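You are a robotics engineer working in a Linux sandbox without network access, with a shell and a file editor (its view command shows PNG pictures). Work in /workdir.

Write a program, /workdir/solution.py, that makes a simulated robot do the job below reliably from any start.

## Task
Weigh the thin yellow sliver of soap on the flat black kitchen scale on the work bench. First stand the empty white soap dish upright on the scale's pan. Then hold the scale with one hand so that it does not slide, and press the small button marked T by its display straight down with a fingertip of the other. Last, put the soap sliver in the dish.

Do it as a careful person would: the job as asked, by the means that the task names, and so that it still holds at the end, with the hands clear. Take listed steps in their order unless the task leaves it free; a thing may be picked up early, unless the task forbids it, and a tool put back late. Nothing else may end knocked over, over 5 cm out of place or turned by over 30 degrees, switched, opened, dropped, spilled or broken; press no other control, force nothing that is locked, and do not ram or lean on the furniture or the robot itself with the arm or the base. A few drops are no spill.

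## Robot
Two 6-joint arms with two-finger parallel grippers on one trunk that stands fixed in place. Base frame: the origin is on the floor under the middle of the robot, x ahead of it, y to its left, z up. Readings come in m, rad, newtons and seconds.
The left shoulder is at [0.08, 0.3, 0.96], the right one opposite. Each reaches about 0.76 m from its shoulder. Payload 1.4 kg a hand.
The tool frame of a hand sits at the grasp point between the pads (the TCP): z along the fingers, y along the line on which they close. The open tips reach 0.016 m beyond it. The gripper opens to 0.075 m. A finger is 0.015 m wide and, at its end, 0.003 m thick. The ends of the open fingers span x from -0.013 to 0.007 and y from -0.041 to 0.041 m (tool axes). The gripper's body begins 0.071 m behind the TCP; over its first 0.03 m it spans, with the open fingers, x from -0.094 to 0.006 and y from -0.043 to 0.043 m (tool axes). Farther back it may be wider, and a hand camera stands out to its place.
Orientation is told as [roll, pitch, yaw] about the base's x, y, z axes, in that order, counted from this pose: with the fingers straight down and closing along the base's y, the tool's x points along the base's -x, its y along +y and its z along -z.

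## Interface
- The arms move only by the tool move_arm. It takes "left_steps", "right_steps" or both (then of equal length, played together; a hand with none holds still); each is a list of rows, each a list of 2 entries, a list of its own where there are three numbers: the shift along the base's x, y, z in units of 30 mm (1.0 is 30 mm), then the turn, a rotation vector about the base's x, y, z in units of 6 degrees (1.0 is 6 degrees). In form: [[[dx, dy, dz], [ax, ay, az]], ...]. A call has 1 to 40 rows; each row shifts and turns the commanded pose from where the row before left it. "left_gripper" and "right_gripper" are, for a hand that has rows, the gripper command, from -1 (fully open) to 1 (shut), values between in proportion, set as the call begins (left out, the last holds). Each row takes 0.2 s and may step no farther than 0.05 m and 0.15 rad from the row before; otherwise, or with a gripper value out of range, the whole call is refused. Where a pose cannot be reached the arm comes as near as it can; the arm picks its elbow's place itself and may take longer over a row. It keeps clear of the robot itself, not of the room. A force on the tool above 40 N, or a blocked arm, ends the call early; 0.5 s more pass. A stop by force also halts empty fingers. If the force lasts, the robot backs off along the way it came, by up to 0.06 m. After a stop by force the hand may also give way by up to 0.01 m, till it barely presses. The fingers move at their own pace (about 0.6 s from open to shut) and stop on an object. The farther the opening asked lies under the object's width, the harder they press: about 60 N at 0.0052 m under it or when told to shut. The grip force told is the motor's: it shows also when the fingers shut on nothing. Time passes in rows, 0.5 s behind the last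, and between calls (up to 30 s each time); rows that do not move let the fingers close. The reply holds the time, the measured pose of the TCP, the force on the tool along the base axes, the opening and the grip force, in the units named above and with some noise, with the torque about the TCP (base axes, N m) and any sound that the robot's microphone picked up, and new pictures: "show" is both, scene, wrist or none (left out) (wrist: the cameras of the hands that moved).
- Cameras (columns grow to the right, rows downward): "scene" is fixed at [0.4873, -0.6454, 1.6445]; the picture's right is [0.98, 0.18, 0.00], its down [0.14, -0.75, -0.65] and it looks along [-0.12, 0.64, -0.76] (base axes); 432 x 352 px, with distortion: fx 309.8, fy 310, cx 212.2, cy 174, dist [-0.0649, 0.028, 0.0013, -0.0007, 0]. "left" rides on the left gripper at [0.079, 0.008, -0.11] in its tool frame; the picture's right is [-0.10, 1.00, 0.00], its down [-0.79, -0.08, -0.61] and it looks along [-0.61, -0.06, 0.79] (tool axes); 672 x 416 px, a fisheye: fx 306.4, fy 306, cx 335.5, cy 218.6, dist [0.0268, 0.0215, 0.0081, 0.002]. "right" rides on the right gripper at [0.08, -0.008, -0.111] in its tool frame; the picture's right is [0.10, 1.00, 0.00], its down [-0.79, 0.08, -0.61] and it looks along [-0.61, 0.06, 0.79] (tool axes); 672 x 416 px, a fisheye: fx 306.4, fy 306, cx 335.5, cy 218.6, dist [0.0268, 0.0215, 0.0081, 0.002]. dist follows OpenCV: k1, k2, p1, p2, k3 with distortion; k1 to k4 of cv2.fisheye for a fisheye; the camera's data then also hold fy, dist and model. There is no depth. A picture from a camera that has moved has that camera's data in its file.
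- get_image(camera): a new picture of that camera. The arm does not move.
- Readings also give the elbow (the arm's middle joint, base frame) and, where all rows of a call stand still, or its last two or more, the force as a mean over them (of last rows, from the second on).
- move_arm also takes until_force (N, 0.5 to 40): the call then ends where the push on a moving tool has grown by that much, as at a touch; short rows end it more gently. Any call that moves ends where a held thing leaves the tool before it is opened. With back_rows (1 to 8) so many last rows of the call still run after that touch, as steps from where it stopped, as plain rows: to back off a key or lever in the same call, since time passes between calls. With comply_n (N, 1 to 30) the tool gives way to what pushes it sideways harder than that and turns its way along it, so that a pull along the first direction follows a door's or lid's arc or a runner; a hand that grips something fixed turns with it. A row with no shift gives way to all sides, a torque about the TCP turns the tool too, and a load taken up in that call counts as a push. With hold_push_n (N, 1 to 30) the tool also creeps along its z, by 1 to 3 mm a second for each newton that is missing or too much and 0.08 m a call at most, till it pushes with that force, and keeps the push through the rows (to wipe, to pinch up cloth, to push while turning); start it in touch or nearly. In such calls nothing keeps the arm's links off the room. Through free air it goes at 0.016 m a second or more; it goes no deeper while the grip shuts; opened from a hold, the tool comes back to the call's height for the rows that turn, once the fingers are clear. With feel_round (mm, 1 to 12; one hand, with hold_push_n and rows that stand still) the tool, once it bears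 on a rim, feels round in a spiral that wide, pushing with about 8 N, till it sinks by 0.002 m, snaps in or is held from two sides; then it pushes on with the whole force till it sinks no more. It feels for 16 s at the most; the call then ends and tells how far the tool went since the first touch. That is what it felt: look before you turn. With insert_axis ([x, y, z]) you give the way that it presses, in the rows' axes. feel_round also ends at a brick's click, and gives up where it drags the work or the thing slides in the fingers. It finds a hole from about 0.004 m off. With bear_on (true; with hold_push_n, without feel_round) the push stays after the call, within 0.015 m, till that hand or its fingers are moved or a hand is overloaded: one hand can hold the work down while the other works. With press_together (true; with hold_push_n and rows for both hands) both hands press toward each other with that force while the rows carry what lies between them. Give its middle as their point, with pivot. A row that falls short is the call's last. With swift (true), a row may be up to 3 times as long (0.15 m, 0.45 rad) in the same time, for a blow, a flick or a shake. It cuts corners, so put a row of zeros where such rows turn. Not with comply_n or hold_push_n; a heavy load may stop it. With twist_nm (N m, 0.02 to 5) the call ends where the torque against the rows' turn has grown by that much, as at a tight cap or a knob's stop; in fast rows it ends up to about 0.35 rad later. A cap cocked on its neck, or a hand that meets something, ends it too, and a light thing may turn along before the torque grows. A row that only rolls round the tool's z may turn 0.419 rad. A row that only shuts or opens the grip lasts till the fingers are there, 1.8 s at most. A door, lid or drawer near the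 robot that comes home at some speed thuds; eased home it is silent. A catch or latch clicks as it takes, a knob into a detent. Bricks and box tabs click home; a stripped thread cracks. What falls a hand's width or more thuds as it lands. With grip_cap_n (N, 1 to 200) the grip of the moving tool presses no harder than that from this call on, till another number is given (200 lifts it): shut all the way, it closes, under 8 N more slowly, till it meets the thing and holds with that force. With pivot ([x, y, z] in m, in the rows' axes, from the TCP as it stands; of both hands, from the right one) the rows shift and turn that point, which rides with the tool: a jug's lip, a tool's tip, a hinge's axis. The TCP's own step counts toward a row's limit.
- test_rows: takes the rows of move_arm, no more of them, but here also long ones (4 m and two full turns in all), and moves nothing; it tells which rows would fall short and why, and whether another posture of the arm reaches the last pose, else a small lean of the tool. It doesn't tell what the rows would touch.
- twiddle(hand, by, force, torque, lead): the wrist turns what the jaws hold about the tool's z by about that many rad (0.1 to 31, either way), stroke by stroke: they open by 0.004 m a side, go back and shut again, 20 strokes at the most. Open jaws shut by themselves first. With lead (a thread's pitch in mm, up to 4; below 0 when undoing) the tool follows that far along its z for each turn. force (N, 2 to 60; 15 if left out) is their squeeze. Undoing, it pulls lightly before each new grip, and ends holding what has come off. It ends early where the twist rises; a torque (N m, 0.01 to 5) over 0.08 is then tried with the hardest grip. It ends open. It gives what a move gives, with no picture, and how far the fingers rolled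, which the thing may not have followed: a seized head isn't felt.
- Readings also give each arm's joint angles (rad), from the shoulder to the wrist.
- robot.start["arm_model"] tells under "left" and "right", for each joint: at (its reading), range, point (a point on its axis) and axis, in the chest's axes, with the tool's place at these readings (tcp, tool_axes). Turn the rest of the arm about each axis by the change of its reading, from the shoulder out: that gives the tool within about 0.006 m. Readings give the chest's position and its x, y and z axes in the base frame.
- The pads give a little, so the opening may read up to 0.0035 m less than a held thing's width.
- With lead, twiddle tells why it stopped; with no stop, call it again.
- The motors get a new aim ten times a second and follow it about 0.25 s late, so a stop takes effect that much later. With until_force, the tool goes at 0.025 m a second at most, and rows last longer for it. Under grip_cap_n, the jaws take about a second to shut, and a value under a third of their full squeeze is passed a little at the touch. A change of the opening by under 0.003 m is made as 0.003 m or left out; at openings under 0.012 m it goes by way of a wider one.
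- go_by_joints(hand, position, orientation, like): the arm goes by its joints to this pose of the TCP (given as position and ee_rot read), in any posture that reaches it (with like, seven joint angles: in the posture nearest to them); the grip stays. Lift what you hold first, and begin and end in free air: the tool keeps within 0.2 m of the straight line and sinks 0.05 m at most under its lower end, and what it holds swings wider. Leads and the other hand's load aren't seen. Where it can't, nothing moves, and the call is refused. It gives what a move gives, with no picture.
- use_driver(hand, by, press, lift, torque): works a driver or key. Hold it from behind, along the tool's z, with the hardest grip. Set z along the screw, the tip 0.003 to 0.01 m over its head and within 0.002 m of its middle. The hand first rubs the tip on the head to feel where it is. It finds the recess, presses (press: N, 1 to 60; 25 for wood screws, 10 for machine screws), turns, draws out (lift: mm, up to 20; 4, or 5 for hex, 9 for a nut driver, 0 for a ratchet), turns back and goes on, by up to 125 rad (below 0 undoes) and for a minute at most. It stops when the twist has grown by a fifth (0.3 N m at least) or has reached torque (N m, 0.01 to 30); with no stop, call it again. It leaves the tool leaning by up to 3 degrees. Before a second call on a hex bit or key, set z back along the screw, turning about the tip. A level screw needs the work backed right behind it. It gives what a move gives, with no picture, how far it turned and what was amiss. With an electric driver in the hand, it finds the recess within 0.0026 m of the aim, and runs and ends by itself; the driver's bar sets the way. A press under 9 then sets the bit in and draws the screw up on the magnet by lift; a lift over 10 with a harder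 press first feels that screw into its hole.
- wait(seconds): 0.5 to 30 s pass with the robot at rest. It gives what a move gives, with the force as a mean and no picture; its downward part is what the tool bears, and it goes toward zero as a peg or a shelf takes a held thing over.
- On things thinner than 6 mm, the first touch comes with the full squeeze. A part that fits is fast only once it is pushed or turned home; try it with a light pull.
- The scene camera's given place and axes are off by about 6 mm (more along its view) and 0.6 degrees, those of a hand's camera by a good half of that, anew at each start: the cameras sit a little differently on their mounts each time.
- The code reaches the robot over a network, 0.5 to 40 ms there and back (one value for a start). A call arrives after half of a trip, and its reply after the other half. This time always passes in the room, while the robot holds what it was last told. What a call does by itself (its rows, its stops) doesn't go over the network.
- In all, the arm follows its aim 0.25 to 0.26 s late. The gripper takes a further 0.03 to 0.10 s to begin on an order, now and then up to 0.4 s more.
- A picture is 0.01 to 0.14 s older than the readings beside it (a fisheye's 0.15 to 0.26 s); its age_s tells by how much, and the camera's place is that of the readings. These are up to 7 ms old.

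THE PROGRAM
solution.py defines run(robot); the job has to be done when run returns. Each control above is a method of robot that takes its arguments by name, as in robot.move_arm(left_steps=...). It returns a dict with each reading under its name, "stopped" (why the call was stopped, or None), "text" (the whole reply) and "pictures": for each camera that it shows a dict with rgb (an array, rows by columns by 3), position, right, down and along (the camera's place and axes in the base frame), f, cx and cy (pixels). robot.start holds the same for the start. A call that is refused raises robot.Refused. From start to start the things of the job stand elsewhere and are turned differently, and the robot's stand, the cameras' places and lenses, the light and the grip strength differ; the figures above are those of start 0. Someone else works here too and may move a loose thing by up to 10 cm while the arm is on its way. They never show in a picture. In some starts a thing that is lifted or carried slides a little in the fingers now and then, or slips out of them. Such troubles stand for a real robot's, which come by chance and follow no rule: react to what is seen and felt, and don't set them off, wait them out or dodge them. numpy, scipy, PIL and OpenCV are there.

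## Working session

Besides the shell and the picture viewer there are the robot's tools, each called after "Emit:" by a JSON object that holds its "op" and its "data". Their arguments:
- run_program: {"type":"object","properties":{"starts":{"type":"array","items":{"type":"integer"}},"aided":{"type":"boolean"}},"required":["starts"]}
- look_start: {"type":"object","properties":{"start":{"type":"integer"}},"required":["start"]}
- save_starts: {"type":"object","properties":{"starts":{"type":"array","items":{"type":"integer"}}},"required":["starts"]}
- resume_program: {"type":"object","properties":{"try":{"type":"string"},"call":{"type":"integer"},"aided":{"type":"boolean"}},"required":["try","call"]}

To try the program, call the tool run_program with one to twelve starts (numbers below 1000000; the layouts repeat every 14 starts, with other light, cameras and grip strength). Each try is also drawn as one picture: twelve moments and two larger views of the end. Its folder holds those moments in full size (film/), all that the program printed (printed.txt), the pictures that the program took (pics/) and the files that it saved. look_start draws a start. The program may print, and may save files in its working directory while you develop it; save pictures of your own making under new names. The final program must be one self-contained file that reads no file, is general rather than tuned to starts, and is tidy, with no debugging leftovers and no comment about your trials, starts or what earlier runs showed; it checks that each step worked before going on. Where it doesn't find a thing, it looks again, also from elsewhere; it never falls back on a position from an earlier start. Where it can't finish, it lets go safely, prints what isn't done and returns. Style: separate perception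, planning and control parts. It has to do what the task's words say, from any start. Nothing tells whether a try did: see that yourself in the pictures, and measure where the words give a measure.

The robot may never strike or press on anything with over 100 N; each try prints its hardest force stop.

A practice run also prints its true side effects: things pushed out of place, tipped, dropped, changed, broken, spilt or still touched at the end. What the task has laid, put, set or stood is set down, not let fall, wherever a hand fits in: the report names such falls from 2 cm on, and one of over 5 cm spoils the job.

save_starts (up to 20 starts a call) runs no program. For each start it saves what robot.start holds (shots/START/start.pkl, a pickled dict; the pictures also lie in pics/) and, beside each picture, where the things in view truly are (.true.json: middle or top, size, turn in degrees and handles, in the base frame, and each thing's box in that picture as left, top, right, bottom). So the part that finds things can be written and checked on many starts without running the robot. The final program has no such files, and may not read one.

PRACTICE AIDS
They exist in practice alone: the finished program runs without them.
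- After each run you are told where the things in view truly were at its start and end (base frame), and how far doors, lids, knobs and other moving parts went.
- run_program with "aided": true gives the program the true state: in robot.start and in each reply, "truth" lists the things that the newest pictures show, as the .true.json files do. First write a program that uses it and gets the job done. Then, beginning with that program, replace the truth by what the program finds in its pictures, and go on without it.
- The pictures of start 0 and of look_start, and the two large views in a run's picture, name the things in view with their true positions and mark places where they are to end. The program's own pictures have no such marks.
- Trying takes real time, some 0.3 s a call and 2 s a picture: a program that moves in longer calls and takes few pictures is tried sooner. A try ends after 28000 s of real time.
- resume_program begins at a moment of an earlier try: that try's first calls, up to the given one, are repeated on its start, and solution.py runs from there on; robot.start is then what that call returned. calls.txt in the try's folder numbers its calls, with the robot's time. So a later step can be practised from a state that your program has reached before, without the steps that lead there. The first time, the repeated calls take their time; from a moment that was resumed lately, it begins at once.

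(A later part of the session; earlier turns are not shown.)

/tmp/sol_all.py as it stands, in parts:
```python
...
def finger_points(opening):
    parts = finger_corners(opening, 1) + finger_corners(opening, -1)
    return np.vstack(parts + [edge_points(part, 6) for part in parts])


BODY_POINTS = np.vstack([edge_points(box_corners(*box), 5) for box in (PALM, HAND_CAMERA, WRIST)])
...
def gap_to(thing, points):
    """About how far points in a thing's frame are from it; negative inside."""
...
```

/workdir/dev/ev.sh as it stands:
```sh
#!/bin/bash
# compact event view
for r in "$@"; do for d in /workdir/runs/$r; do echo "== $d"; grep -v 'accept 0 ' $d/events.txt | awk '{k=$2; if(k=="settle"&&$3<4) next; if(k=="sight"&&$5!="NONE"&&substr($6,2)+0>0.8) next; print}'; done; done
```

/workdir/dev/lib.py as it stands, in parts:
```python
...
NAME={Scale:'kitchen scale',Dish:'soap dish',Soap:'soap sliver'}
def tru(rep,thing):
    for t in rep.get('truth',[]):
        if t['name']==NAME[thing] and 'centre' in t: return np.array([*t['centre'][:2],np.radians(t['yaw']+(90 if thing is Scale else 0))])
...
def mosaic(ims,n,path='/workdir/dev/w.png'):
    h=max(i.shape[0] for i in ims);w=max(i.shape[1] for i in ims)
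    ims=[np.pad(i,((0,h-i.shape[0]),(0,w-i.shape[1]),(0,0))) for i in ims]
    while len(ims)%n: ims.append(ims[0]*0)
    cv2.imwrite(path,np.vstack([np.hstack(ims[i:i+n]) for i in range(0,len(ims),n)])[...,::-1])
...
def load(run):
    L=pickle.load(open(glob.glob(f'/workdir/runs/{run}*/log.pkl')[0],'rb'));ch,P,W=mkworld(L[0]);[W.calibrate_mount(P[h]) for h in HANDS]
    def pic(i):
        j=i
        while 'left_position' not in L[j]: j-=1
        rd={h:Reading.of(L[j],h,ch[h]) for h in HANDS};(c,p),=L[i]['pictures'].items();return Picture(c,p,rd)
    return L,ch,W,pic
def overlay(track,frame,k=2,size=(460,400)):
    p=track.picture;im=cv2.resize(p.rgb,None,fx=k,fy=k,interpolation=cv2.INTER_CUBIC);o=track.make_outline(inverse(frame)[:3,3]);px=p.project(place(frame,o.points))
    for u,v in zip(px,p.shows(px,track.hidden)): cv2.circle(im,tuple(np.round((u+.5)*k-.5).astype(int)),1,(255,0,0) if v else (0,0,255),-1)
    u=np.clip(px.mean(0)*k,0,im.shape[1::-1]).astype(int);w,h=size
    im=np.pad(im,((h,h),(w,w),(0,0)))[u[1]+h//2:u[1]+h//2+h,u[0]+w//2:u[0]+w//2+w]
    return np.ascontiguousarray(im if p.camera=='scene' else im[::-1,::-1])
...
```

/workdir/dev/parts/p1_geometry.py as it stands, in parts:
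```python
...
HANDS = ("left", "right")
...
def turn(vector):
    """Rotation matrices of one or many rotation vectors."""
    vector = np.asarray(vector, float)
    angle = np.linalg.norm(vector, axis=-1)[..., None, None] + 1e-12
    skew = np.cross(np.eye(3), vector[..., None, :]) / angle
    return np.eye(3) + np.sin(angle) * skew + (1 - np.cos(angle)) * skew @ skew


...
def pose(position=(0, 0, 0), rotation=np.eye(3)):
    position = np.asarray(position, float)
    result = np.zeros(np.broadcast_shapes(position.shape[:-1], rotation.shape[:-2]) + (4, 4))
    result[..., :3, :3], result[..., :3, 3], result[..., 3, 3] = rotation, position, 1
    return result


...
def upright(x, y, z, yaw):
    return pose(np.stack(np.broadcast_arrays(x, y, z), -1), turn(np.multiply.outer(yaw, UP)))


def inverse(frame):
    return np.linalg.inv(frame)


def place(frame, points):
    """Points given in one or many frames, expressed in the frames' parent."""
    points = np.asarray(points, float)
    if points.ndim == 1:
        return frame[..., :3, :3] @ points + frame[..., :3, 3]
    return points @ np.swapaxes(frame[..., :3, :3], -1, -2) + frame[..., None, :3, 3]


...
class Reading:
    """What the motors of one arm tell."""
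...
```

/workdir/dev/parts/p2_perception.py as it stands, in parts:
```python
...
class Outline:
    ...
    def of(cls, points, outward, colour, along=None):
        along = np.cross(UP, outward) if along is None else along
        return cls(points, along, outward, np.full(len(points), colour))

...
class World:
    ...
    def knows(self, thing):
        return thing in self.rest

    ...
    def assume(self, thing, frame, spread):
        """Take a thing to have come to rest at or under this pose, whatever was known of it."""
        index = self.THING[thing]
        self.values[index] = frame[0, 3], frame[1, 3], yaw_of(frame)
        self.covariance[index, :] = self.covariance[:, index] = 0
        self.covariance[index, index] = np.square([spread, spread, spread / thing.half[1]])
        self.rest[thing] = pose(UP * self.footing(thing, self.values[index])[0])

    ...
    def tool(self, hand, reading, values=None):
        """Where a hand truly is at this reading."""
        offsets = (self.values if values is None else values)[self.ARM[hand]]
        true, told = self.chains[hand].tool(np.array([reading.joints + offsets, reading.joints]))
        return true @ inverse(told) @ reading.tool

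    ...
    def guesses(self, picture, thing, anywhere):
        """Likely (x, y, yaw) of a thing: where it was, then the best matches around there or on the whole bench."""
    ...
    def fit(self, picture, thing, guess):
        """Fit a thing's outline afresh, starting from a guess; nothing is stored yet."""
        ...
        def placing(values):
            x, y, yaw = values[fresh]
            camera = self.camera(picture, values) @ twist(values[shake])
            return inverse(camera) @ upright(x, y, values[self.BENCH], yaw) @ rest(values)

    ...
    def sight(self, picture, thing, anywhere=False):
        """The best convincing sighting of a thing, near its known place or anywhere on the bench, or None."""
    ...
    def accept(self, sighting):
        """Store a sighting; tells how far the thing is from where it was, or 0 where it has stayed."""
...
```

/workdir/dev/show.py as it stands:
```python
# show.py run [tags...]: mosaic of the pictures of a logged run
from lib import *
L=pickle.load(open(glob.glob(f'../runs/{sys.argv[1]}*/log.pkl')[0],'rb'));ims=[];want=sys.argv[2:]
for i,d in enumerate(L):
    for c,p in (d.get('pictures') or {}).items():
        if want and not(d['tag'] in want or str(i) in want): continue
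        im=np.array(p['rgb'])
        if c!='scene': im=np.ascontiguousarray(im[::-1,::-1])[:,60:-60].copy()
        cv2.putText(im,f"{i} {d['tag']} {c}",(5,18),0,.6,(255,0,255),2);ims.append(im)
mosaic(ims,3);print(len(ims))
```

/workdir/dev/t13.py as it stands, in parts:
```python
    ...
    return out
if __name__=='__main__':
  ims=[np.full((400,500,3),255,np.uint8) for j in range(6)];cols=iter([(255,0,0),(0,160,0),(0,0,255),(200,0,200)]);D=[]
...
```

Emit:
{"op": "run_program", "data": {"starts": [0,1,2,3,5,6], "aided": true}}

```text
start 0: the program ran to its end; ended at 139 s after 94 calls; force stops 0; side effects: none; picture: runs/009_start0/film.png
truly, at the start (base frame, m): soap dish middle [0.493, 0.178, 0.883], turned -13.0 degrees; kitchen scale pan top [0.538, -0.07, 0.878], turned -90.0 degrees; kitchen scale middle [0.52, -0.07, 0.869], turned -90.0 degrees; kitchen scale tare button middle [0.434, -0.125, 0.879], slid to -0.0 (shut 0.0, open 0.002); soap sliver middle [0.422, -0.364, 0.866], turned 126.0 degrees; soap dish top [0.493, 0.178, 0.865], turned -13.0 degrees; folded glasses middle [0.66, 0.34, 0.881], turned -98.0 degrees; measuring jug middle [0.7, 0.15, 0.932], turned -170.0 degrees; rechargeable battery middle [0.65, -0.22, 0.885], turned 90.0 degrees; rechargeable battery middle [0.67, -0.27, 0.885], turned 90.0 degrees; gum shield middle [0.763, 0.256, 0.867], turned 110.0 degrees; pegs drawer middle [0.532, 0.57, 0.665], slid to 0.0 (shut 0.0, open 0.35); silver bangle middle [0.77, 0.35, 0.865], turned 90.0 degrees; rechargeable battery middle [0.67, -0.17, 0.885], turned 90.0 degrees; rechargeable battery middle [0.65, -0.12, 0.885], turned 90.0 degrees; dental drawer middle [0.532, -0.05, 0.665], slid to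 0.0 (shut 0.0, open 0.35)
truly, at the end (base frame, m): soap dish middle [0.541, -0.071, 0.901], turned 23.0 degrees; kitchen scale pan top [0.538, -0.07, 0.878], turned -90.0 degrees; kitchen scale middle [0.52, -0.07, 0.869], turned -90.0 degrees; kitchen scale tare button middle [0.434, -0.125, 0.879], slid to -0.0 (shut 0.0, open 0.002); soap sliver middle [0.543, -0.069, 0.888], turned -155.0 degrees; soap dish top [0.541, -0.071, 0.883], turned 23.0 degrees; folded glasses middle [0.66, 0.34, 0.881], turned -98.0 degrees
truly, parts that move: kitchen scale tare button slides from 0 (shut) to 2 (open) mm: -0 at the start, -0 to 2 on the way, -0 at the end; pegs drawer slides from 0 (shut) to 350 (open) mm: 0 at the start, 0 to 0 on the way, 0 at the end; dental drawer slides from 0 (shut) to 350 (open) mm: 0 at the start, 0 to 0 on the way, 0 at the end; ultrasonic start button slides from 0 (shut) to 3 (open) mm: -0 at the start, -0 to -0 on the way, -0 at the end; alarm test button slides from 0 (shut) to 3 (open) mm: -0 at the start, -0 to -0 on the way, -0 at the end; alarm battery contact slides from 0 (shut) to 2 (open) mm: -0 at the start, -0 to -0 on the way, -0 at the end; alarm battery cover turns from 0 (shut) to 165 (open) degrees: 165 at the start, 165 to 165 on the way, 165 at the end
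Done: the soap lies in the dish on the tared scale.

start 1: the program ran to its end; ended at 141 s after 95 calls; force stops 0; side effects: none; picture: runs/009_start1/film.png
truly, at the start (base frame, m): soap dish middle [0.459, 0.213, 0.883], turned -54.0 degrees; kitchen scale pan top [0.561, 0.0, 0.878], turned -79.0 degrees; kitchen scale middle [0.543, -0.004, 0.869], turned -79.0 degrees; kitchen scale tare button middle [0.469, -0.075, 0.879], slid to -0.0 (shut 0.0, open 0.002); soap sliver middle [0.529, -0.315, 0.866], turned -110.0 degrees; soap dish top [0.459, 0.213, 0.865], turned -54.0 degrees; rechargeable battery middle [0.7, -0.17, 0.885], turned 90.0 degrees; rechargeable battery middle [0.72, -0.22, 0.885], turned 90.0 degrees; carbon monoxide alarm middle [0.751, -0.331, 0.899], turned -100.0 degrees; alarm test button middle [0.753, -0.312, 0.937], slid to -0.0 (shut 0.0, open 0.003); refill pot middle [0.73, -0.46, 0.9], turned 90.0 degrees; rechargeable battery middle [0.72, -0.12, 0.885], turned 90.0 degrees; rechargeable battery middle [0.7, -0.07, 0.885], turned 90.0 degrees; travel pot middle [0.71, -0.545, 0.892], turned 90.0 degrees; folded glasses middle [0.71, 0.39, 0.881], turned -98.0 degrees; dental drawer middle [0.582, 0.0, 0.665], slid to 0.0 (shut 0.0, open 0.35)
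truly, at the end (base frame, m): soap dish middle [0.56, -0.003, 0.901], turned -147.0 degrees; kitchen scale pan top [0.561, 0.0, 0.878], turned -79.0 degrees; kitchen scale middle [0.543, -0.004, 0.869], turned -79.0 degrees; kitchen scale tare button middle [0.469, -0.075, 0.879], slid to -0.0 (shut 0.0, open 0.002); soap sliver middle [0.558, -0.003, 0.888], turned -146.0 degrees; soap dish top [0.56, -0.003, 0.883], turned -147.0 degrees
truly, parts that move: kitchen scale tare button slides from 0 (shut) to 2 (open) mm: -0 at the start, -0 to 2 on the way, -0 at the end; alarm test button slides from 0 (shut) to 3 (open) mm: -0 at the start, -0 to -0 on the way, -0 at the end; dental drawer slides from 0 (shut) to 350 (open) mm: 0 at the start, 0 to 0 on the way, 0 at the end; alarm battery contact slides from 0 (shut) to 2 (open) mm: -0 at the start, -0 to -0 on the way, -0 at the end; alarm battery cover turns from 0 (shut) to 165 (open) degrees: 165 at the start, 165 to 165 on the way, 165 at the end
Done: the soap lies in the dish on the tared scale.

start 2: the program ran to its end; ended at 134 s after 94 calls; force stops 0; side effects: none; picture: runs/009_start2/film.png
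truly, at the start (base frame, m): soap dish middle [0.519, 0.19, 0.883], turned -84.0 degrees; kitchen scale pan top [0.527, -0.06, 0.878], turned -68.0 degrees; kitchen scale middle [0.51, -0.067, 0.869], turned -68.0 degrees; kitchen scale tare button middle [0.451, -0.15, 0.879], slid to -0.0 (shut 0.0, open 0.002); soap sliver middle [0.441, -0.311, 0.866], turned 20.0 degrees; soap dish top [0.519, 0.19, 0.865], turned -84.0 degrees; folded glasses middle [0.71, 0.34, 0.881], turned -98.0 degrees; rechargeable battery middle [0.7, -0.22, 0.885], turned 90.0 degrees; rechargeable battery middle [0.72, -0.27, 0.885], turned 90.0 degrees; rechargeable battery middle [0.72, -0.17, 0.885], turned 90.0 degrees; rechargeable battery middle [0.7, -0.12, 0.885], turned 90.0 degrees; carbon monoxide alarm middle [0.751, -0.381, 0.899], turned -100.0 degrees; alarm test button middle [0.753, -0.362, 0.937], slid to -0.0 (shut 0.0, open 0.003); dental drawer middle [0.582, -0.05, 0.665], slid to 0.0 (shut 0.0, open 0.35); refill pot middle [0.73, -0.51, 0.9], turned 90.0 degrees; measuring jug middle [0.75, 0.15, 0.932], turned -170.0 degrees
truly, at the end (base frame, m): soap dish middle [0.526, -0.059, 0.901], turned -152.0 degrees; kitchen scale pan top [0.527, -0.06, 0.878], turned -68.0 degrees; kitchen scale middle [0.51, -0.067, 0.869], turned -68.0 degrees; kitchen scale tare button middle [0.451, -0.15, 0.879], slid to -0.0 (shut 0.0, open 0.002); soap sliver middle [0.527, -0.057, 0.888], turned 29.0 degrees; soap dish top [0.526, -0.059, 0.883], turned -152.0 degrees
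truly, parts that move: kitchen scale tare button slides from 0 (shut) to 2 (open) mm: -0 at the start, -0 to 2 on the way, -0 at the end; alarm test button slides from 0 (shut) to 3 (open) mm: -0 at the start, -0 to -0 on the way, -0 at the end; dental drawer slides from 0 (shut) to 350 (open) mm: 0 at the start, 0 to 0 on the way, 0 at the end; ultrasonic start button slides from 0 (shut) to 3 (open) mm: -0 at the start, -0 to -0 on the way, -0 at the end; alarm battery contact slides from 0 (shut) to 2 (open) mm: -0 at the start, -0 to -0 on the way, -0 at the end; alarm battery cover turns from 0 (shut) to 165 (open) degrees: 165 at the start, 165 to 165 on the way, 165 at the end
Done: the soap lies in the dish on the tared scale.

start 3: the program ran to its end; ended at 133 s after 92 calls; force stops 0; side effects: none; picture: runs/009_start3/film.png
truly, at the start (base frame, m): soap dish middle [0.415, 0.151, 0.883], turned 45.0 degrees; kitchen scale pan top [0.515, -0.06, 0.878], turned -103.0 degrees; kitchen scale middle [0.497, -0.056, 0.869], turned -103.0 degrees; kitchen scale tare button middle [0.401, -0.09, 0.879], slid to -0.0 (shut 0.0, open 0.002); soap sliver middle [0.45, -0.33, 0.866], turned 51.0 degrees; soap dish top [0.415, 0.151, 0.865], turned 45.0 degrees; folded glasses middle [0.66, 0.34, 0.881], turned -98.0 degrees; rechargeable battery middle [0.65, -0.22, 0.885], turned 90.0 degrees; rechargeable battery middle [0.67, -0.27, 0.885], turned 90.0 degrees; rechargeable battery middle [0.67, -0.17, 0.885], turned 90.0 degrees; rechargeable battery middle [0.65, -0.12, 0.885], turned 90.0 degrees; carbon monoxide alarm middle [0.701, -0.381, 0.899], turned -100.0 degrees; alarm test button middle [0.703, -0.362, 0.937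], slid to -0.0 (shut 0.0, open 0.003); measuring jug middle [0.7, 0.15, 0.932], turned -170.0 degrees; refill pot middle [0.68, -0.51, 0.9], turned 90.0 degrees; rechargeable battery middle [0.67, -0.07, 0.885], turned 90.0 degrees
truly, at the end (base frame, m): soap dish middle [0.515, -0.062, 0.901], turned 32.0 degrees; kitchen scale pan top [0.515, -0.06, 0.878], turned -103.0 degrees; kitchen scale middle [0.497, -0.056, 0.869], turned -103.0 degrees; kitchen scale tare button middle [0.401, -0.09, 0.879], slid to -0.0 (shut 0.0, open 0.002); soap sliver middle [0.517, -0.06, 0.888], turned 32.0 degrees; soap dish top [0.515, -0.062, 0.883], turned 32.0 degrees; folded glasses middle [0.66, 0.34, 0.881], turned -98.0 degrees
truly, parts that move: kitchen scale tare button slides from 0 (shut) to 2 (open) mm: -0 at the start, -0 to 2 on the way, -0 at the end; alarm test button slides from 0 (shut) to 3 (open) mm: -0 at the start, -0 to -0 on the way, -0 at the end; dental drawer slides from 0 (shut) to 350 (open) mm: 0 at the start, 0 to 0 on the way, 0 at the end; alarm battery contact slides from 0 (shut) to 2 (open) mm: -0 at the start, -0 to -0 on the way, -0 at the end; alarm battery cover turns from 0 (shut) to 165 (open) degrees: 165 at the start, 165 to 165 on the way, 165 at the end
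Done: the soap lies in the dish on the tared scale.

start 5: the program ran to its end; ended at 137 s after 96 calls; force stops 0; side effects: none; picture: runs/009_start5/film.png
truly, at the start (base frame, m): soap dish middle [0.479, 0.207, 0.883], turned 44.0 degrees; kitchen scale pan top [0.478, -0.1, 0.878], turned -56.0 degrees; kitchen scale middle [0.463, -0.11, 0.869], turned -56.0 degrees; kitchen scale tare button middle [0.423, -0.204, 0.879], slid to -0.0 (shut 0.0, open 0.002); soap sliver middle [0.612, -0.398, 0.866], turned -2.0 degrees; soap dish top [0.479, 0.207, 0.865], turned 44.0 degrees; folded glasses middle [0.66, 0.34, 0.881], turned -98.0 degrees; rechargeable battery middle [0.65, -0.22, 0.885], turned 90.0 degrees; rechargeable battery middle [0.67, -0.27, 0.885], turned 90.0 degrees; rechargeable battery middle [0.67, -0.17, 0.885], turned 90.0 degrees; rechargeable battery middle [0.65, -0.12, 0.885], turned 90.0 degrees; carbon monoxide alarm middle [0.701, -0.381, 0.899], turned -100.0 degrees; alarm test button middle [0.703, -0.362, 0.937], slid to -0.0 (shut 0.0, open 0.003); measuring jug middle [0.7, 0.15, 0.932], turned -170.0 degrees; refill pot middle [0.68, -0.51, 0.9], turned 90.0 degrees; rechargeable battery middle [0.67, -0.07, 0.885], turned 90.0 degrees
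truly, at the end (base frame, m): soap dish middle [0.479, -0.103, 0.901], turned 28.0 degrees; kitchen scale pan top [0.478, -0.1, 0.878], turned -56.0 degrees; kitchen scale middle [0.463, -0.11, 0.869], turned -56.0 degrees; kitchen scale tare button middle [0.423, -0.204, 0.879], slid to -0.0 (shut 0.0, open 0.002); soap sliver middle [0.481, -0.101, 0.888], turned 29.0 degrees; soap dish top [0.479, -0.103, 0.883], turned 28.0 degrees; folded glasses middle [0.66, 0.34, 0.881], turned -98.0 degrees
truly, parts that move: kitchen scale tare button slides from 0 (shut) to 2 (open) mm: -0 at the start, -0 to 2 on the way, -0 at the end; alarm test button slides from 0 (shut) to 3 (open) mm: -0 at the start, -0 to -0 on the way, -0 at the end; dental drawer slides from 0 (shut) to 350 (open) mm: 0 at the start, 0 to 0 on the way, 0 at the end; ultrasonic start button slides from 0 (shut) to 3 (open) mm: -0 at the start, -0 to -0 on the way, -0 at the end; alarm battery contact slides from 0 (shut) to 2 (open) mm: -0 at the start, -0 to -0 on the way, -0 at the end; alarm battery cover turns from 0 (shut) to 165 (open) degrees: 165 at the start, 165 to 165 on the way, 165 at the end; teal toothbrush button slides from 0 (shut) to 3 (open) mm: -0 at the start, -0 to -0 on the way, -0 at the end
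Done: the soap lies in the dish on the tared scale.

start 6: the program ran to its end; ended at 185 s after 119 calls; force stops 0; side effects: none; picture: runs/009_start6/film.png
truly, at the start (base frame, m): soap dish middle [0.517, 0.347, 0.883], turned -70.0 degrees; kitchen scale pan top [0.555, -0.042, 0.878], turned -93.0 degrees; kitchen scale middle [0.537, -0.041, 0.869], turned -93.0 degrees; kitchen scale tare button middle [0.448, -0.092, 0.879], slid to -0.0 (shut 0.0, open 0.002); soap sliver middle [0.565, -0.199, 0.866], turned -74.0 degrees; soap dish top [0.517, 0.347, 0.865], turned -70.0 degrees; rechargeable battery middle [0.72, -0.17, 0.885], turned 90.0 degrees; refill pot middle [0.73, -0.41, 0.9], turned 90.0 degrees; rechargeable battery middle [0.7, -0.12, 0.885], turned 90.0 degrees; carbon monoxide alarm middle [0.751, -0.281, 0.899], turned -100.0 degrees; alarm test button middle [0.753, -0.262, 0.937], slid to -0.0 (shut 0.0, open 0.003); travel pot middle [0.71, -0.495, 0.892], turned 90.0 degrees; pegs drawer middle [0.582, 0.67, 0.665], slid to 0.0 (shut 0.0, open 0.35); plasters drawer middle [0.582, -0.57, 0.665], slid to 0.0 (shut 0.0, open 0.35); rechargeable battery middle [0.72, -0.07, 0.885], turned 90.0 degrees; folded glasses middle [0.71, 0.44, 0.881], turned -98.0 degrees
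truly, at the end (base frame, m): soap dish middle [0.551, -0.038, 0.901], turned 147.0 degrees; kitchen scale pan top [0.555, -0.042, 0.878], turned -93.0 degrees; kitchen scale middle [0.537, -0.041, 0.869], turned -93.0 degrees; kitchen scale tare button middle [0.448, -0.092, 0.879], slid to -0.0 (shut 0.0, open 0.002); soap sliver middle [0.549, -0.037, 0.888], turned -26.0 degrees; soap dish top [0.551, -0.038, 0.883], turned 147.0 degrees
truly, parts that move: kitchen scale tare button slides from 0 (shut) to 2 (open) mm: -0 at the start, -0 to 2 on the way, -0 at the end; alarm test button slides from 0 (shut) to 3 (open) mm: -0 at the start, -0 to -0 on the way, -0 at the end; pegs drawer slides from 0 (shut) to 350 (open) mm: 0 at the start, 0 to 0 on the way, 0 at the end; plasters drawer slides from 0 (shut) to 350 (open) mm: 0 at the start, 0 to 0 on the way, 0 at the end; dental drawer slides from 0 (shut) to 350 (open) mm: 0 at the start, 0 to 0 on the way, 0 at the end; ultrasonic start button slides from 0 (shut) to 3 (open) mm: -0 at the start, -0 to -0 on the way, -0 at the end; tester probe arm turns from 0 (shut) to 105 (open) degrees: 100 at the start, 100 to 100 on the way, 100 at the end; alarm battery contact slides from 0 (shut) to 2 (open) mm: -0 at the start, -0 to -0 on the way, -0 at the end
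Done: the soap lies in the dish on the tared scale.
```

```bash
cd /workdir/dev; ./ev.sh '009_start[0123]' | grep -v 'accept inf\|sight scene\|soap_in\|display_is\| grip ' ; ./ev.sh 009_start5 009_start6| grep -v 'accept inf\|sight scene'
```

```text
== /workdir/runs/009_start0
13 refit_held True [ 35.3 -43.1  29.9] tilt3
16 refit_held True [ 35.3 -42.5  29.7] tilt0
21 touch_down True tip46.8 F[ 7.1 -4.3  3. ] load22.7
32 sight left scale v0.83 s0.73 lv0 tilt0 [520.2 -77.9]
38 touch_down True tip20.8 F[-0.7  0.1  5. ]
39 push 9.0 clicks0 tip[-93.4  57.8  19.1] tilt45 F[ 0.2 -1.   7.6] lead[-36.5  31.2 -51.9]
50 touch_down True tip18.7 F[6.1 2.8 7. ]
51 push 7 clicks1 tip[-84.1 -54.8  18.1] tilt7 F[-4.5 -2.   4.5] lead[ -7.5  -3.2 -18.5]
72 touch_down True tip2.4 F[1.  1.8 8.5]
77 refit_held True [ 7.1 -0.2 18.6] tilt1
77 laying [4.  0.  9.1] pitch4 tool26
80 refit_held True [ 8.  -0.1 18.1] tilt6
81 laying [ 4.  -0.   9.1] pitch4 tool27
84 settle 5.6
== /workdir/runs/009_start1
5 sight left scale v0.86 s0.75 lv0 tilt0 [557.3  -7.2]
11 sight left dish v0.95 s0.80 lv0 tilt0 [466.6 214.6]
15 refit_held True [18.4 48.8 38.2] tilt2
18 refit_held True [18.1 48.5 38.8] tilt0
23 touch_down True tip40.8 F[ 6.9 -5.1  2.7] load20.8
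34 sight left scale v0.82 s0.74 lv0 tilt0 [552.1  -9.4]
40 touch_down True tip20.7 F[0.  0.  2.9]
41 push 9.0 clicks0 tip[-91.7  57.2  19.2] tilt45 F[ 2.2 -2.   8.2] lead[-39.7  26.7 -46.5]
52 touch_down True tip17.8 F[5.7 3.9 6.2]
53 push 7 clicks1 tip[-86.8 -55.6  16.5] tilt12 F[-5.5 -3.1  4.1] lead[ -9.   -5.3 -22.5]
73 touch_down True tip2.1 F[ 2.4 -1.6  4.9]
79 refit_held True [ 2.9  0.3 21.8] tilt1
79 laying [ 0.  -0.  19.1] pitch4 tool36
82 refit_held True [ 4.9  0.3 22.5] tilt5
83 laying [-0.   0.  17.1] pitch4 tool37
== /workdir/runs/009_start2
8 sight left dish v0.98 s0.78 lv0 tilt0 [535.9 191.2]
13 refit_held True [22.6 47.4 36.2] tilt2
15 refit_held True [20.5 47.8 38.5] tilt2
21 touch_down True tip43.7 F[ 1.4 -0.9  1. ] load22.4
32 sight left scale NONE
40 touch_down True tip21.9 F[ 1.2 -0.9  3.7]
41 push 9.0 clicks0 tip[-94.2  56.4  20.5] tilt43 F[-1.4  1.7  6.8] lead[-31.3  30.9 -44.7]
54 touch_down True tip18.0 F[5.1 1.3 6.2]
55 push 7 clicks1 tip[-85.4 -55.2  17.5] tilt6 F[-5.4 -2.2  4.3] lead[ -4.4  -2.2 -18.4]
75 touch_down True tip2.5 F[-0.9 -0.7  8.1]
80 refit_held True [ 3.2  0.1 20.4] tilt1
80 laying [-4.   0.   9.1] pitch4 tool26
82 refit_held True [ 3.2  0.3 20.5] tilt3
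83 laying [-4.   0.   9.1] pitch4 tool25
== /workdir/runs/009_start3
14 refit_held True [17.5 48.4 38.2] tilt1
17 refit_held True [17.2 48.4 38.7] tilt0
22 touch_down True tip41.7 F[ 6.4 -7.4  2. ] load21.8
33 sight left scale NONE
39 touch_down True tip20.7 F[0.6 0.3 6.1]
40 push 9.0 clicks0 tip[-92.4  56.   18.7] tilt45 F[ 2.  -1.3  7.5] lead[-34.6  29.8 -44.9]
49 touch_down True tip22.9 F[4.9 4.2 7.8]
50 push 7 clicks1 tip[-85.6 -54.   22.8] tilt6 F[3.5 2.1 7.8] lead[  0.3  -2.  -17.5]
69 touch_down True tip3.3 F[ 1.3 -0.9  7.2]
73 refit_held True [ 5.9  0.3 19. ] tilt1
73 laying [4.  0.  9.1] pitch4 tool26
77 refit_held True [ 6.2  0.2 18.7] tilt4
78 sight right dish v0.71 s0.80 lv18 tilt0 [531.6 -51.5]
78 laying [ 4.  -0.   9.1] pitch4 tool26
87 sight right scale NONE
== /workdir/runs/009_start5
10 grip 6.0
13 refit_held True [21.1 47.5 40.4] tilt3
16 refit_held True [21.  47.3 40.8] tilt0
21 touch_down True tip44.4 F[ 2.2 -3.8  3.2] load21.9
23 grip 21.8
32 sight left scale v0.85 s0.70 lv0 tilt0 [ 466.7 -114.8]
38 touch_down True tip21.3 F[-0.4 -2.   5.3]
39 push 9.0 clicks0 tip[-95.9  58.   19.3] tilt42 F[0.  0.9 7. ] lead[-21.7  29.1 -45.3]
51 touch_down True tip20.9 F[6.7 0.9 7.1]
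52 push 7 clicks1 tip[-87.4 -55.   20.6] tilt3 F[-1.3 -0.5  6.3] lead[  0.9   0.9 -15.8]
60 display_is_zero None
62 display_is_zero True
64 soap_in_dish False
75 touch_down True tip5.2 F[ 7.2 -2.2  6.9]
77 grip 39.3
80 settle 6.1
81 refit_held True [ 7.   0.2 19.1] tilt1
81 laying [4.  0.  9.1] pitch4 tool27
83 refit_held True [ 7.1  0.  18.4] tilt4
84 laying [ 4.  -0.   9.1] pitch4 tool27
88 grip 46.3
91 soap_in_dish True
91 display_is_zero None
93 display_is_zero False
== /workdir/runs/009_start6
10 grip 7.1
13 refit_held True [23.4 48.  38.1] tilt3
16 refit_held True [23.6 48.  38.6] tilt0
21 touch_down True tip44.7 F[ 4.6 -5.5  2.3] load22.8
23 grip 22.7
32 sight left scale v0.83 s0.73 lv0 tilt0 [542.5 -47.8]
41 touch_down True tip20.4 F[-0.1  1.1  3.7]
42 push 9.0 clicks0 tip[-92.   56.3  18.3] tilt45 F[ 2.1 -1.4  8. ] lead[-37.5  28.3 -47.5]
53 touch_down True tip21.8 F[4.8 1.2 7.9]
54 push 7 clicks1 tip[-88.5 -57.1  19.6] tilt9 F[-5.8 -3.6  4.3] lead[ -3.5  -0.9 -18.6]
62 display_is_zero True
64 accept 27 bench859.8
73 grip 5.9
76 refit_held True [ 13.2 -44.4  42.3] tilt2
79 refit_held True [ 11.5 -47.1  47. ] tilt3
85 touch_down True tip43.7 F[2.6 2.  3.1] load20.1
87 grip 21.6
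91 soap_in_dish False
101 touch_down True tip6.9 F[-2.  -0.4  2.2]
103 grip 39.7
105 refit_held True [ 8.7 -0.7 22.2] tilt1
105 laying [-4.   0.  19.3] pitch20 tool40
109 refit_held True [ 9.1 -0.7 21.4] tilt19
110 laying [ 0.  -0.  19.3] pitch20 tool40
113 grip 46.6
116 soap_in_dish True
116 display_is_zero False
```

View /workdir/runs/009_start6/film.png

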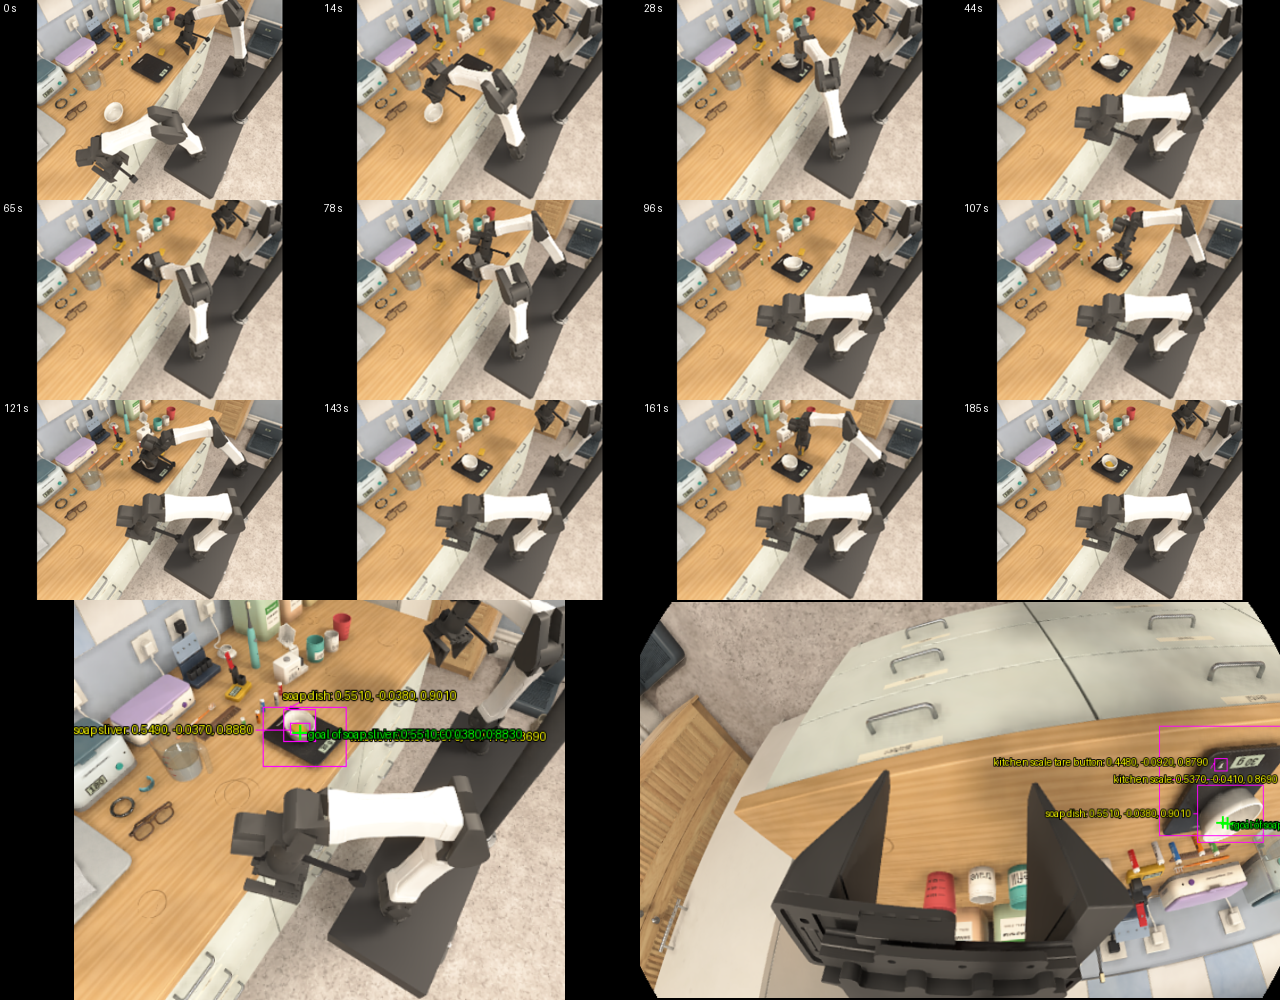

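```bash
cd /workdir/dev; cat > tr.py <<'E'
# tr.py run...: when did things truly move, and what was heard / stopped
from lib import *
for run in sys.argv[1:]:
    L=pickle.load(open(glob.glob(f'../runs/{run}/log.pkl')[0],'rb'));last={};print('==',run)
    for i,d in enumerate(L):
        if d.get('stopped') or d.get('heard'): print(i,d['tag'][-40:],'stopped:',d.get('stopped'),'heard:',d.get('heard'))
        for t in d.get('truth') or []:
            if t['name'] in NAME.values() and 'centre' in t:
                v=np.r_[np.array(t['centre'])*1e3,t['yaw']]
                if t['name'] in last and np.abs(v-last[t['name']]).max()>2.5: print(i,d['tag'][-40:],t['name'],last[t['name']],'->',v)
                last[t['name']]=v
E
python tr.py 009_start6; sed -n '44,64p' ../runs/009_start6/events.txt; OMP_NUM_THREADS=1 python show.py 009_start6 29 44 62 64 66 68
```

```text
== 009_start6
11 stand_dish.take.straight soap dish [515. 348. 884. -68.] -> [511. 344. 897. -67.]
12 stand_dish.take.settle.straight soap dish [511. 344. 897. -67.] -> [515. 345. 907. -67.]
14 stand_dish.carry soap dish [515. 345. 907. -67.] -> [ 552.  -38.  918. -143.]
15 stand_dish.carry.settle.straight soap dish [ 552.  -38.  918. -143.] -> [ 554.  -41.  913. -143.]
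18 stand_dish.set_down.straight soap dish [ 554.  -42.  913. -143.] -> [ 554.  -41.  902. -143.]
31 tare.visit.transit soap dish [ 557.  -43.  901. -143.] -> [ 526.  -44.  901. -143.]
54 tare.press_button.push stopped: None heard: click
74 soap.shows_soap.stand_dish.take.straight soap dish [ 532.  -43.  902. -146.] -> [ 527.  -46.  919. -146.]
75 ows_soap.stand_dish.take.settle.straight soap dish [ 527.  -46.  919. -146.] -> [ 533.  -43.  928. -146.]
77 lay_soap.shows_soap.stand_dish.carry soap dish [ 533.  -43.  928. -146.] -> [553. -38. 913. 145.]
81 .shows_soap.stand_dish.set_down.straight soap dish [555. -40. 913. 145.] -> [551. -38. 908. 147.]
82 d_dish.set_down.touch_down.sink.straight soap dish [551. -38. 908. 147.] -> [550. -39. 903. 147.]
103 lay_soap.take.grip soap sliver [ 565. -199.  866.  -74.] -> [ 569. -197.  866.  -71.]
104 lay_soap.take.straight soap sliver [ 569. -197.  866.  -71.] -> [ 568. -197.  893.  -71.]
106 lay_soap.carry soap sliver [ 568. -197.  893.  -71.] -> [547. -37. 946. -27.]
107 lay_soap.carry.settle.straight soap sliver [547. -37. 946. -27.] -> [550. -36. 955. -27.]
108 lay_soap.carry.settle.straight soap sliver [550. -36. 955. -27.] -> [549. -36. 949. -26.]
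111 lay_soap.straight soap sliver [549. -36. 949. -26.] -> [547. -37. 930. -26.]
112 lay_soap.straight soap sliver [547. -37. 930. -26.] -> [548. -37. 901. -26.]
113 lay_soap.release.grip soap sliver [548. -37. 901. -26.] -> [549. -37. 888. -26.]
64 sight right scale v0.68 s0.97 lv0 tilt0 [541.5 -41.9]
64 accept 0 bench859.6
64 sight right dish v1.00 s0.91 lv18 tilt0 [534.5 -42.1]
64 accept 27 bench859.8
66 sight right scale v0.72 s1.00 lv0 tilt0 [541.7 -41.7]
66 accept 0 bench859.8
68 sight right dish v1.00 s0.90 lv18 tilt0 [533.3 -42.5]
68 accept 0 bench860.0
70 sight right dish v0.96 s0.85 lv18 tilt0 [534.5 -43.1]
70 accept 0 bench860.1
72 settle 1.2
73 grip 5.9
75 settle 2.6
76 refit_held True [ 13.2 -44.4  42.3] tilt2
78 settle 0.8
79 refit_held True [ 11.5 -47.1  47. ] tilt3
80 sight scene scale v0.67 s1.00 lv0 tilt0 [541.9 -42.4]
80 accept 0 bench860.2
85 touch_down True tip43.7 F[2.6 2.  3.1] load20.1
87 grip 21.6
91 sight left scale v0.74 s1.00 lv0 tilt0 [541.9 -41.8]
5
```

View /workdir/dev/w.png

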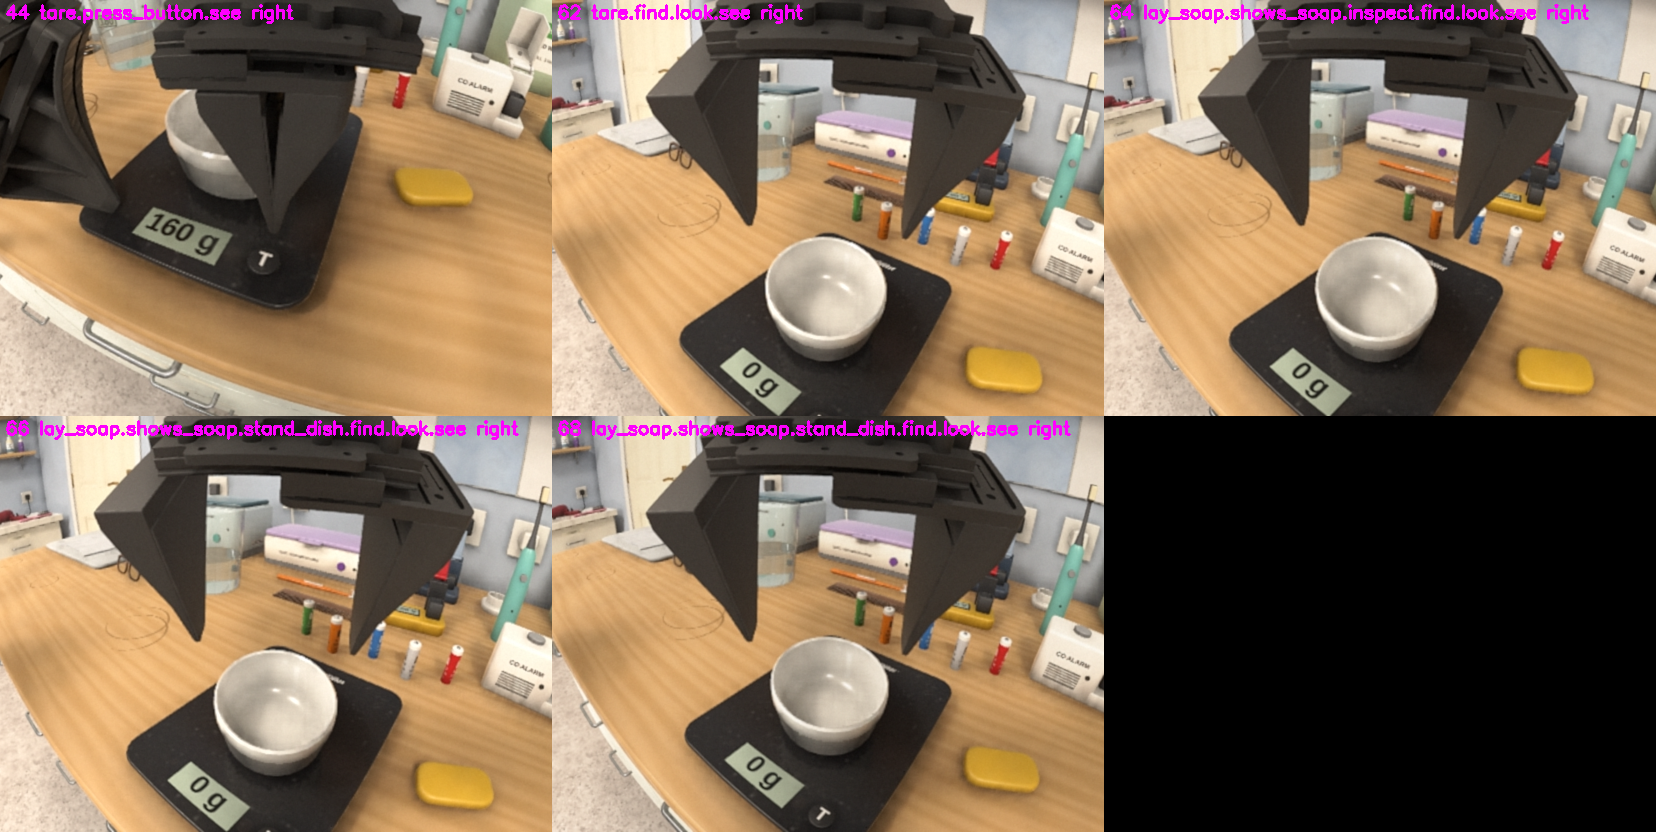

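```bash
cd /workdir/dev; python tr.py 007_start4 007_start13 | grep -v 'click\|stand_dish'; cat > clr.py <<'E'
# clr.py run...: least clearance of the commanded paths of empty hands to the true things, per call (only when small)
from lib import *
for run in sys.argv[1:]:
    L,ch,W,pic=load(run);cmd={h:ch[h].tool(Reading.of(L[0],h,ch[h]).joints) for h in HANDS};T={};print('==',run)
    for i,d in enumerate(L):
        if i and 'left_position' in d:
            for h in HANDS:
                P=[]
                for s,r in d['args'].get(h+'_steps',[]):
                    cmd[h]=pose(cmd[h][:3,3]+np.array(s)*.03,turn(np.array(r)*np.radians(6))@cmd[h][:3,:3]);P.append(cmd[h])
                if P and 'transit' in d['tag']:
                    pts=place(np.array(P),np.vstack([finger_points(d[h+'_opening']),finger_points(0.075),BODY_POINTS]))
                    g={t.name:gap_to(t,place(inverse(F),pts)).min(-1) for t,F in T.items()}
                    g={k:(round(v.min()*1e3),int(v.argmin()),len(v)) for k,v in g.items() if v.min()<0.025}
                    if g: print(i,h,d['tag'][-40:],g)
        for t in d.get('truth') or []:
            for thing,n in NAME.items():
                if t['name']==n and 'centre' in t: v=tru(d,thing);T[thing]=upright(v[0],v[1],t['centre'][2]-{Scale:.009,Dish:.023,Soap:.006}[thing],v[2])
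E
OMP_NUM_THREADS=1 python clr.py 009_start6 009_start0 009_start5
```

```text
== 007_start4
22 d_dish.set_down.touch_down.sink.straight soap dish [534. -22. 908.  34.] -> [534. -22. 905.  34.]
23 d_dish.set_down.touch_down.sink.straight soap dish [534. -22. 905.  34.] -> [535. -23. 902.  34.]
36 tare.visit.transit soap dish [538. -25. 901.  34.] -> [489.  -2. 901.  34.]
51 tare.hold_down.bear_down.sink.straight soap dish [496.  -8. 901.  35.] -> [500. -10. 901.  34.]
== 007_start13
== 009_start6
7 left stand_dish.take.visit.transit {'dish': (9, 6, 8)}
43 right tare.press_button.transit {'dish': (8, 16, 18)}
57 right tare.park.transit {'dish': (18, 0, 18)}
69 right shows_soap.stand_dish.take.visit.transit {'dish': (19, 9, 11)}
== 009_start0
7 left stand_dish.take.visit.transit {'dish': (15, 9, 11)}
40 right tare.press_button.transit {'dish': (25, 15, 17)}
== 009_start5
1 left survey.park.transit {'dish': (23, 0, 13)}
1 right survey.park.transit {'scale': (18, 0, 13)}
7 left stand_dish.take.visit.transit {'dish': (14, 5, 7)}
40 right tare.press_button.transit {'dish': (11, 12, 14)}
55 right tare.park.transit {'dish': (25, 0, 14)}
```

```bash
cd /workdir/dev; tail -12 ../runs/009_start3/events.txt; cat > rp.py <<'E'
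# replay the sightings of a logged run up to call n (approximate state)
from lib import *
def replay(run,n):
    L,ch,W,pic=load(run)
    for line in open(glob.glob(f'../runs/{run}/events.txt')[0]):
        w=line.split();i=int(w[0])
        if i>=n: break
        if w[1]=='sight' and w[4]!='NONE':
            t={'scale':Scale,'dish':Dish,'soap':Soap}[w[3]];s=W.sight(pic(i),t,not W.knows(t))
            if s is None and t is not Scale: s=W.sight(pic(i),t,True)
            if s: W.accept(s)
        if w[1]=='grip' and 20<float(w[2])<30:
            v=tru(L[i],Dish);W.assume(Dish,upright(v[0],v[1],0,v[2]),0.015)
    return L,ch,W,pic
if __name__=='__main__':
    ims=[]
    for a in sys.argv[1:]:
        run,n,t=a.split(':');n=int(n);t={'scale':Scale,'dish':Dish,'soap':Soap}[t];L,ch,W,pic=replay(run,n);p=pic(n)
        for g in list(W.guesses(p,t,False))[:1]:
            s=W.fit(p,t,g);print(a,g*1e3,s.values[40:43]*1e3,s.track.visible,s.track.support,tru(L[n],t))
            ims.append(overlay(s.track,s.track.placing(s.values),2,(800,640)))
    mosaic(ims,2)
E
OMP_NUM_THREADS=1 python rp.py 009_start3:87:scale 009_start3:33:scale 009_start3:33:dish 009_start6:44:dish
```

```text
78 accept 0 bench859.3
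78 laying [ 4.  -0.   9.1] pitch4 tool26
80 settle 0.8
83 settle 3.3
84 grip 46.2
87 sight right scale NONE
89 sight right scale v0.70 s1.00 lv0 tilt0 [512.8 -47.8]
89 accept 0 bench859.2
89 sight right dish v1.00 s0.98 lv18 tilt0 [531.3 -53. ]
89 accept 0 bench859.2
89 soap_in_dish True
89 display_is_zero False
009_start3:87:scale [ 510.2  -48.3 -215.3] [ 535.2  -29.7 -205.5] 0.8478260869565217 0.47435897435897434 [ 0.5 -0.1 -0.2]
009_start3:33:scale [ 499.9  -54.  -224.7] [ 500.1  -57.1 -219.8] 0.8152173913043478 0.6333333333333333 [ 0.5 -0.1 -0.2]
009_start3:33:dish [517.9 -59.4 562.3] [531.4 -71.8 508.2] 0.7734375 0.43434343434343436 [ 0.5 -0.1  0.6]
009_start6:44:dish [  561.    -44.4 -2486.8] [  525.2   -48.7 -2141.2] 0.2375 1.0 [ 0.5 -0.  -2.5]
```

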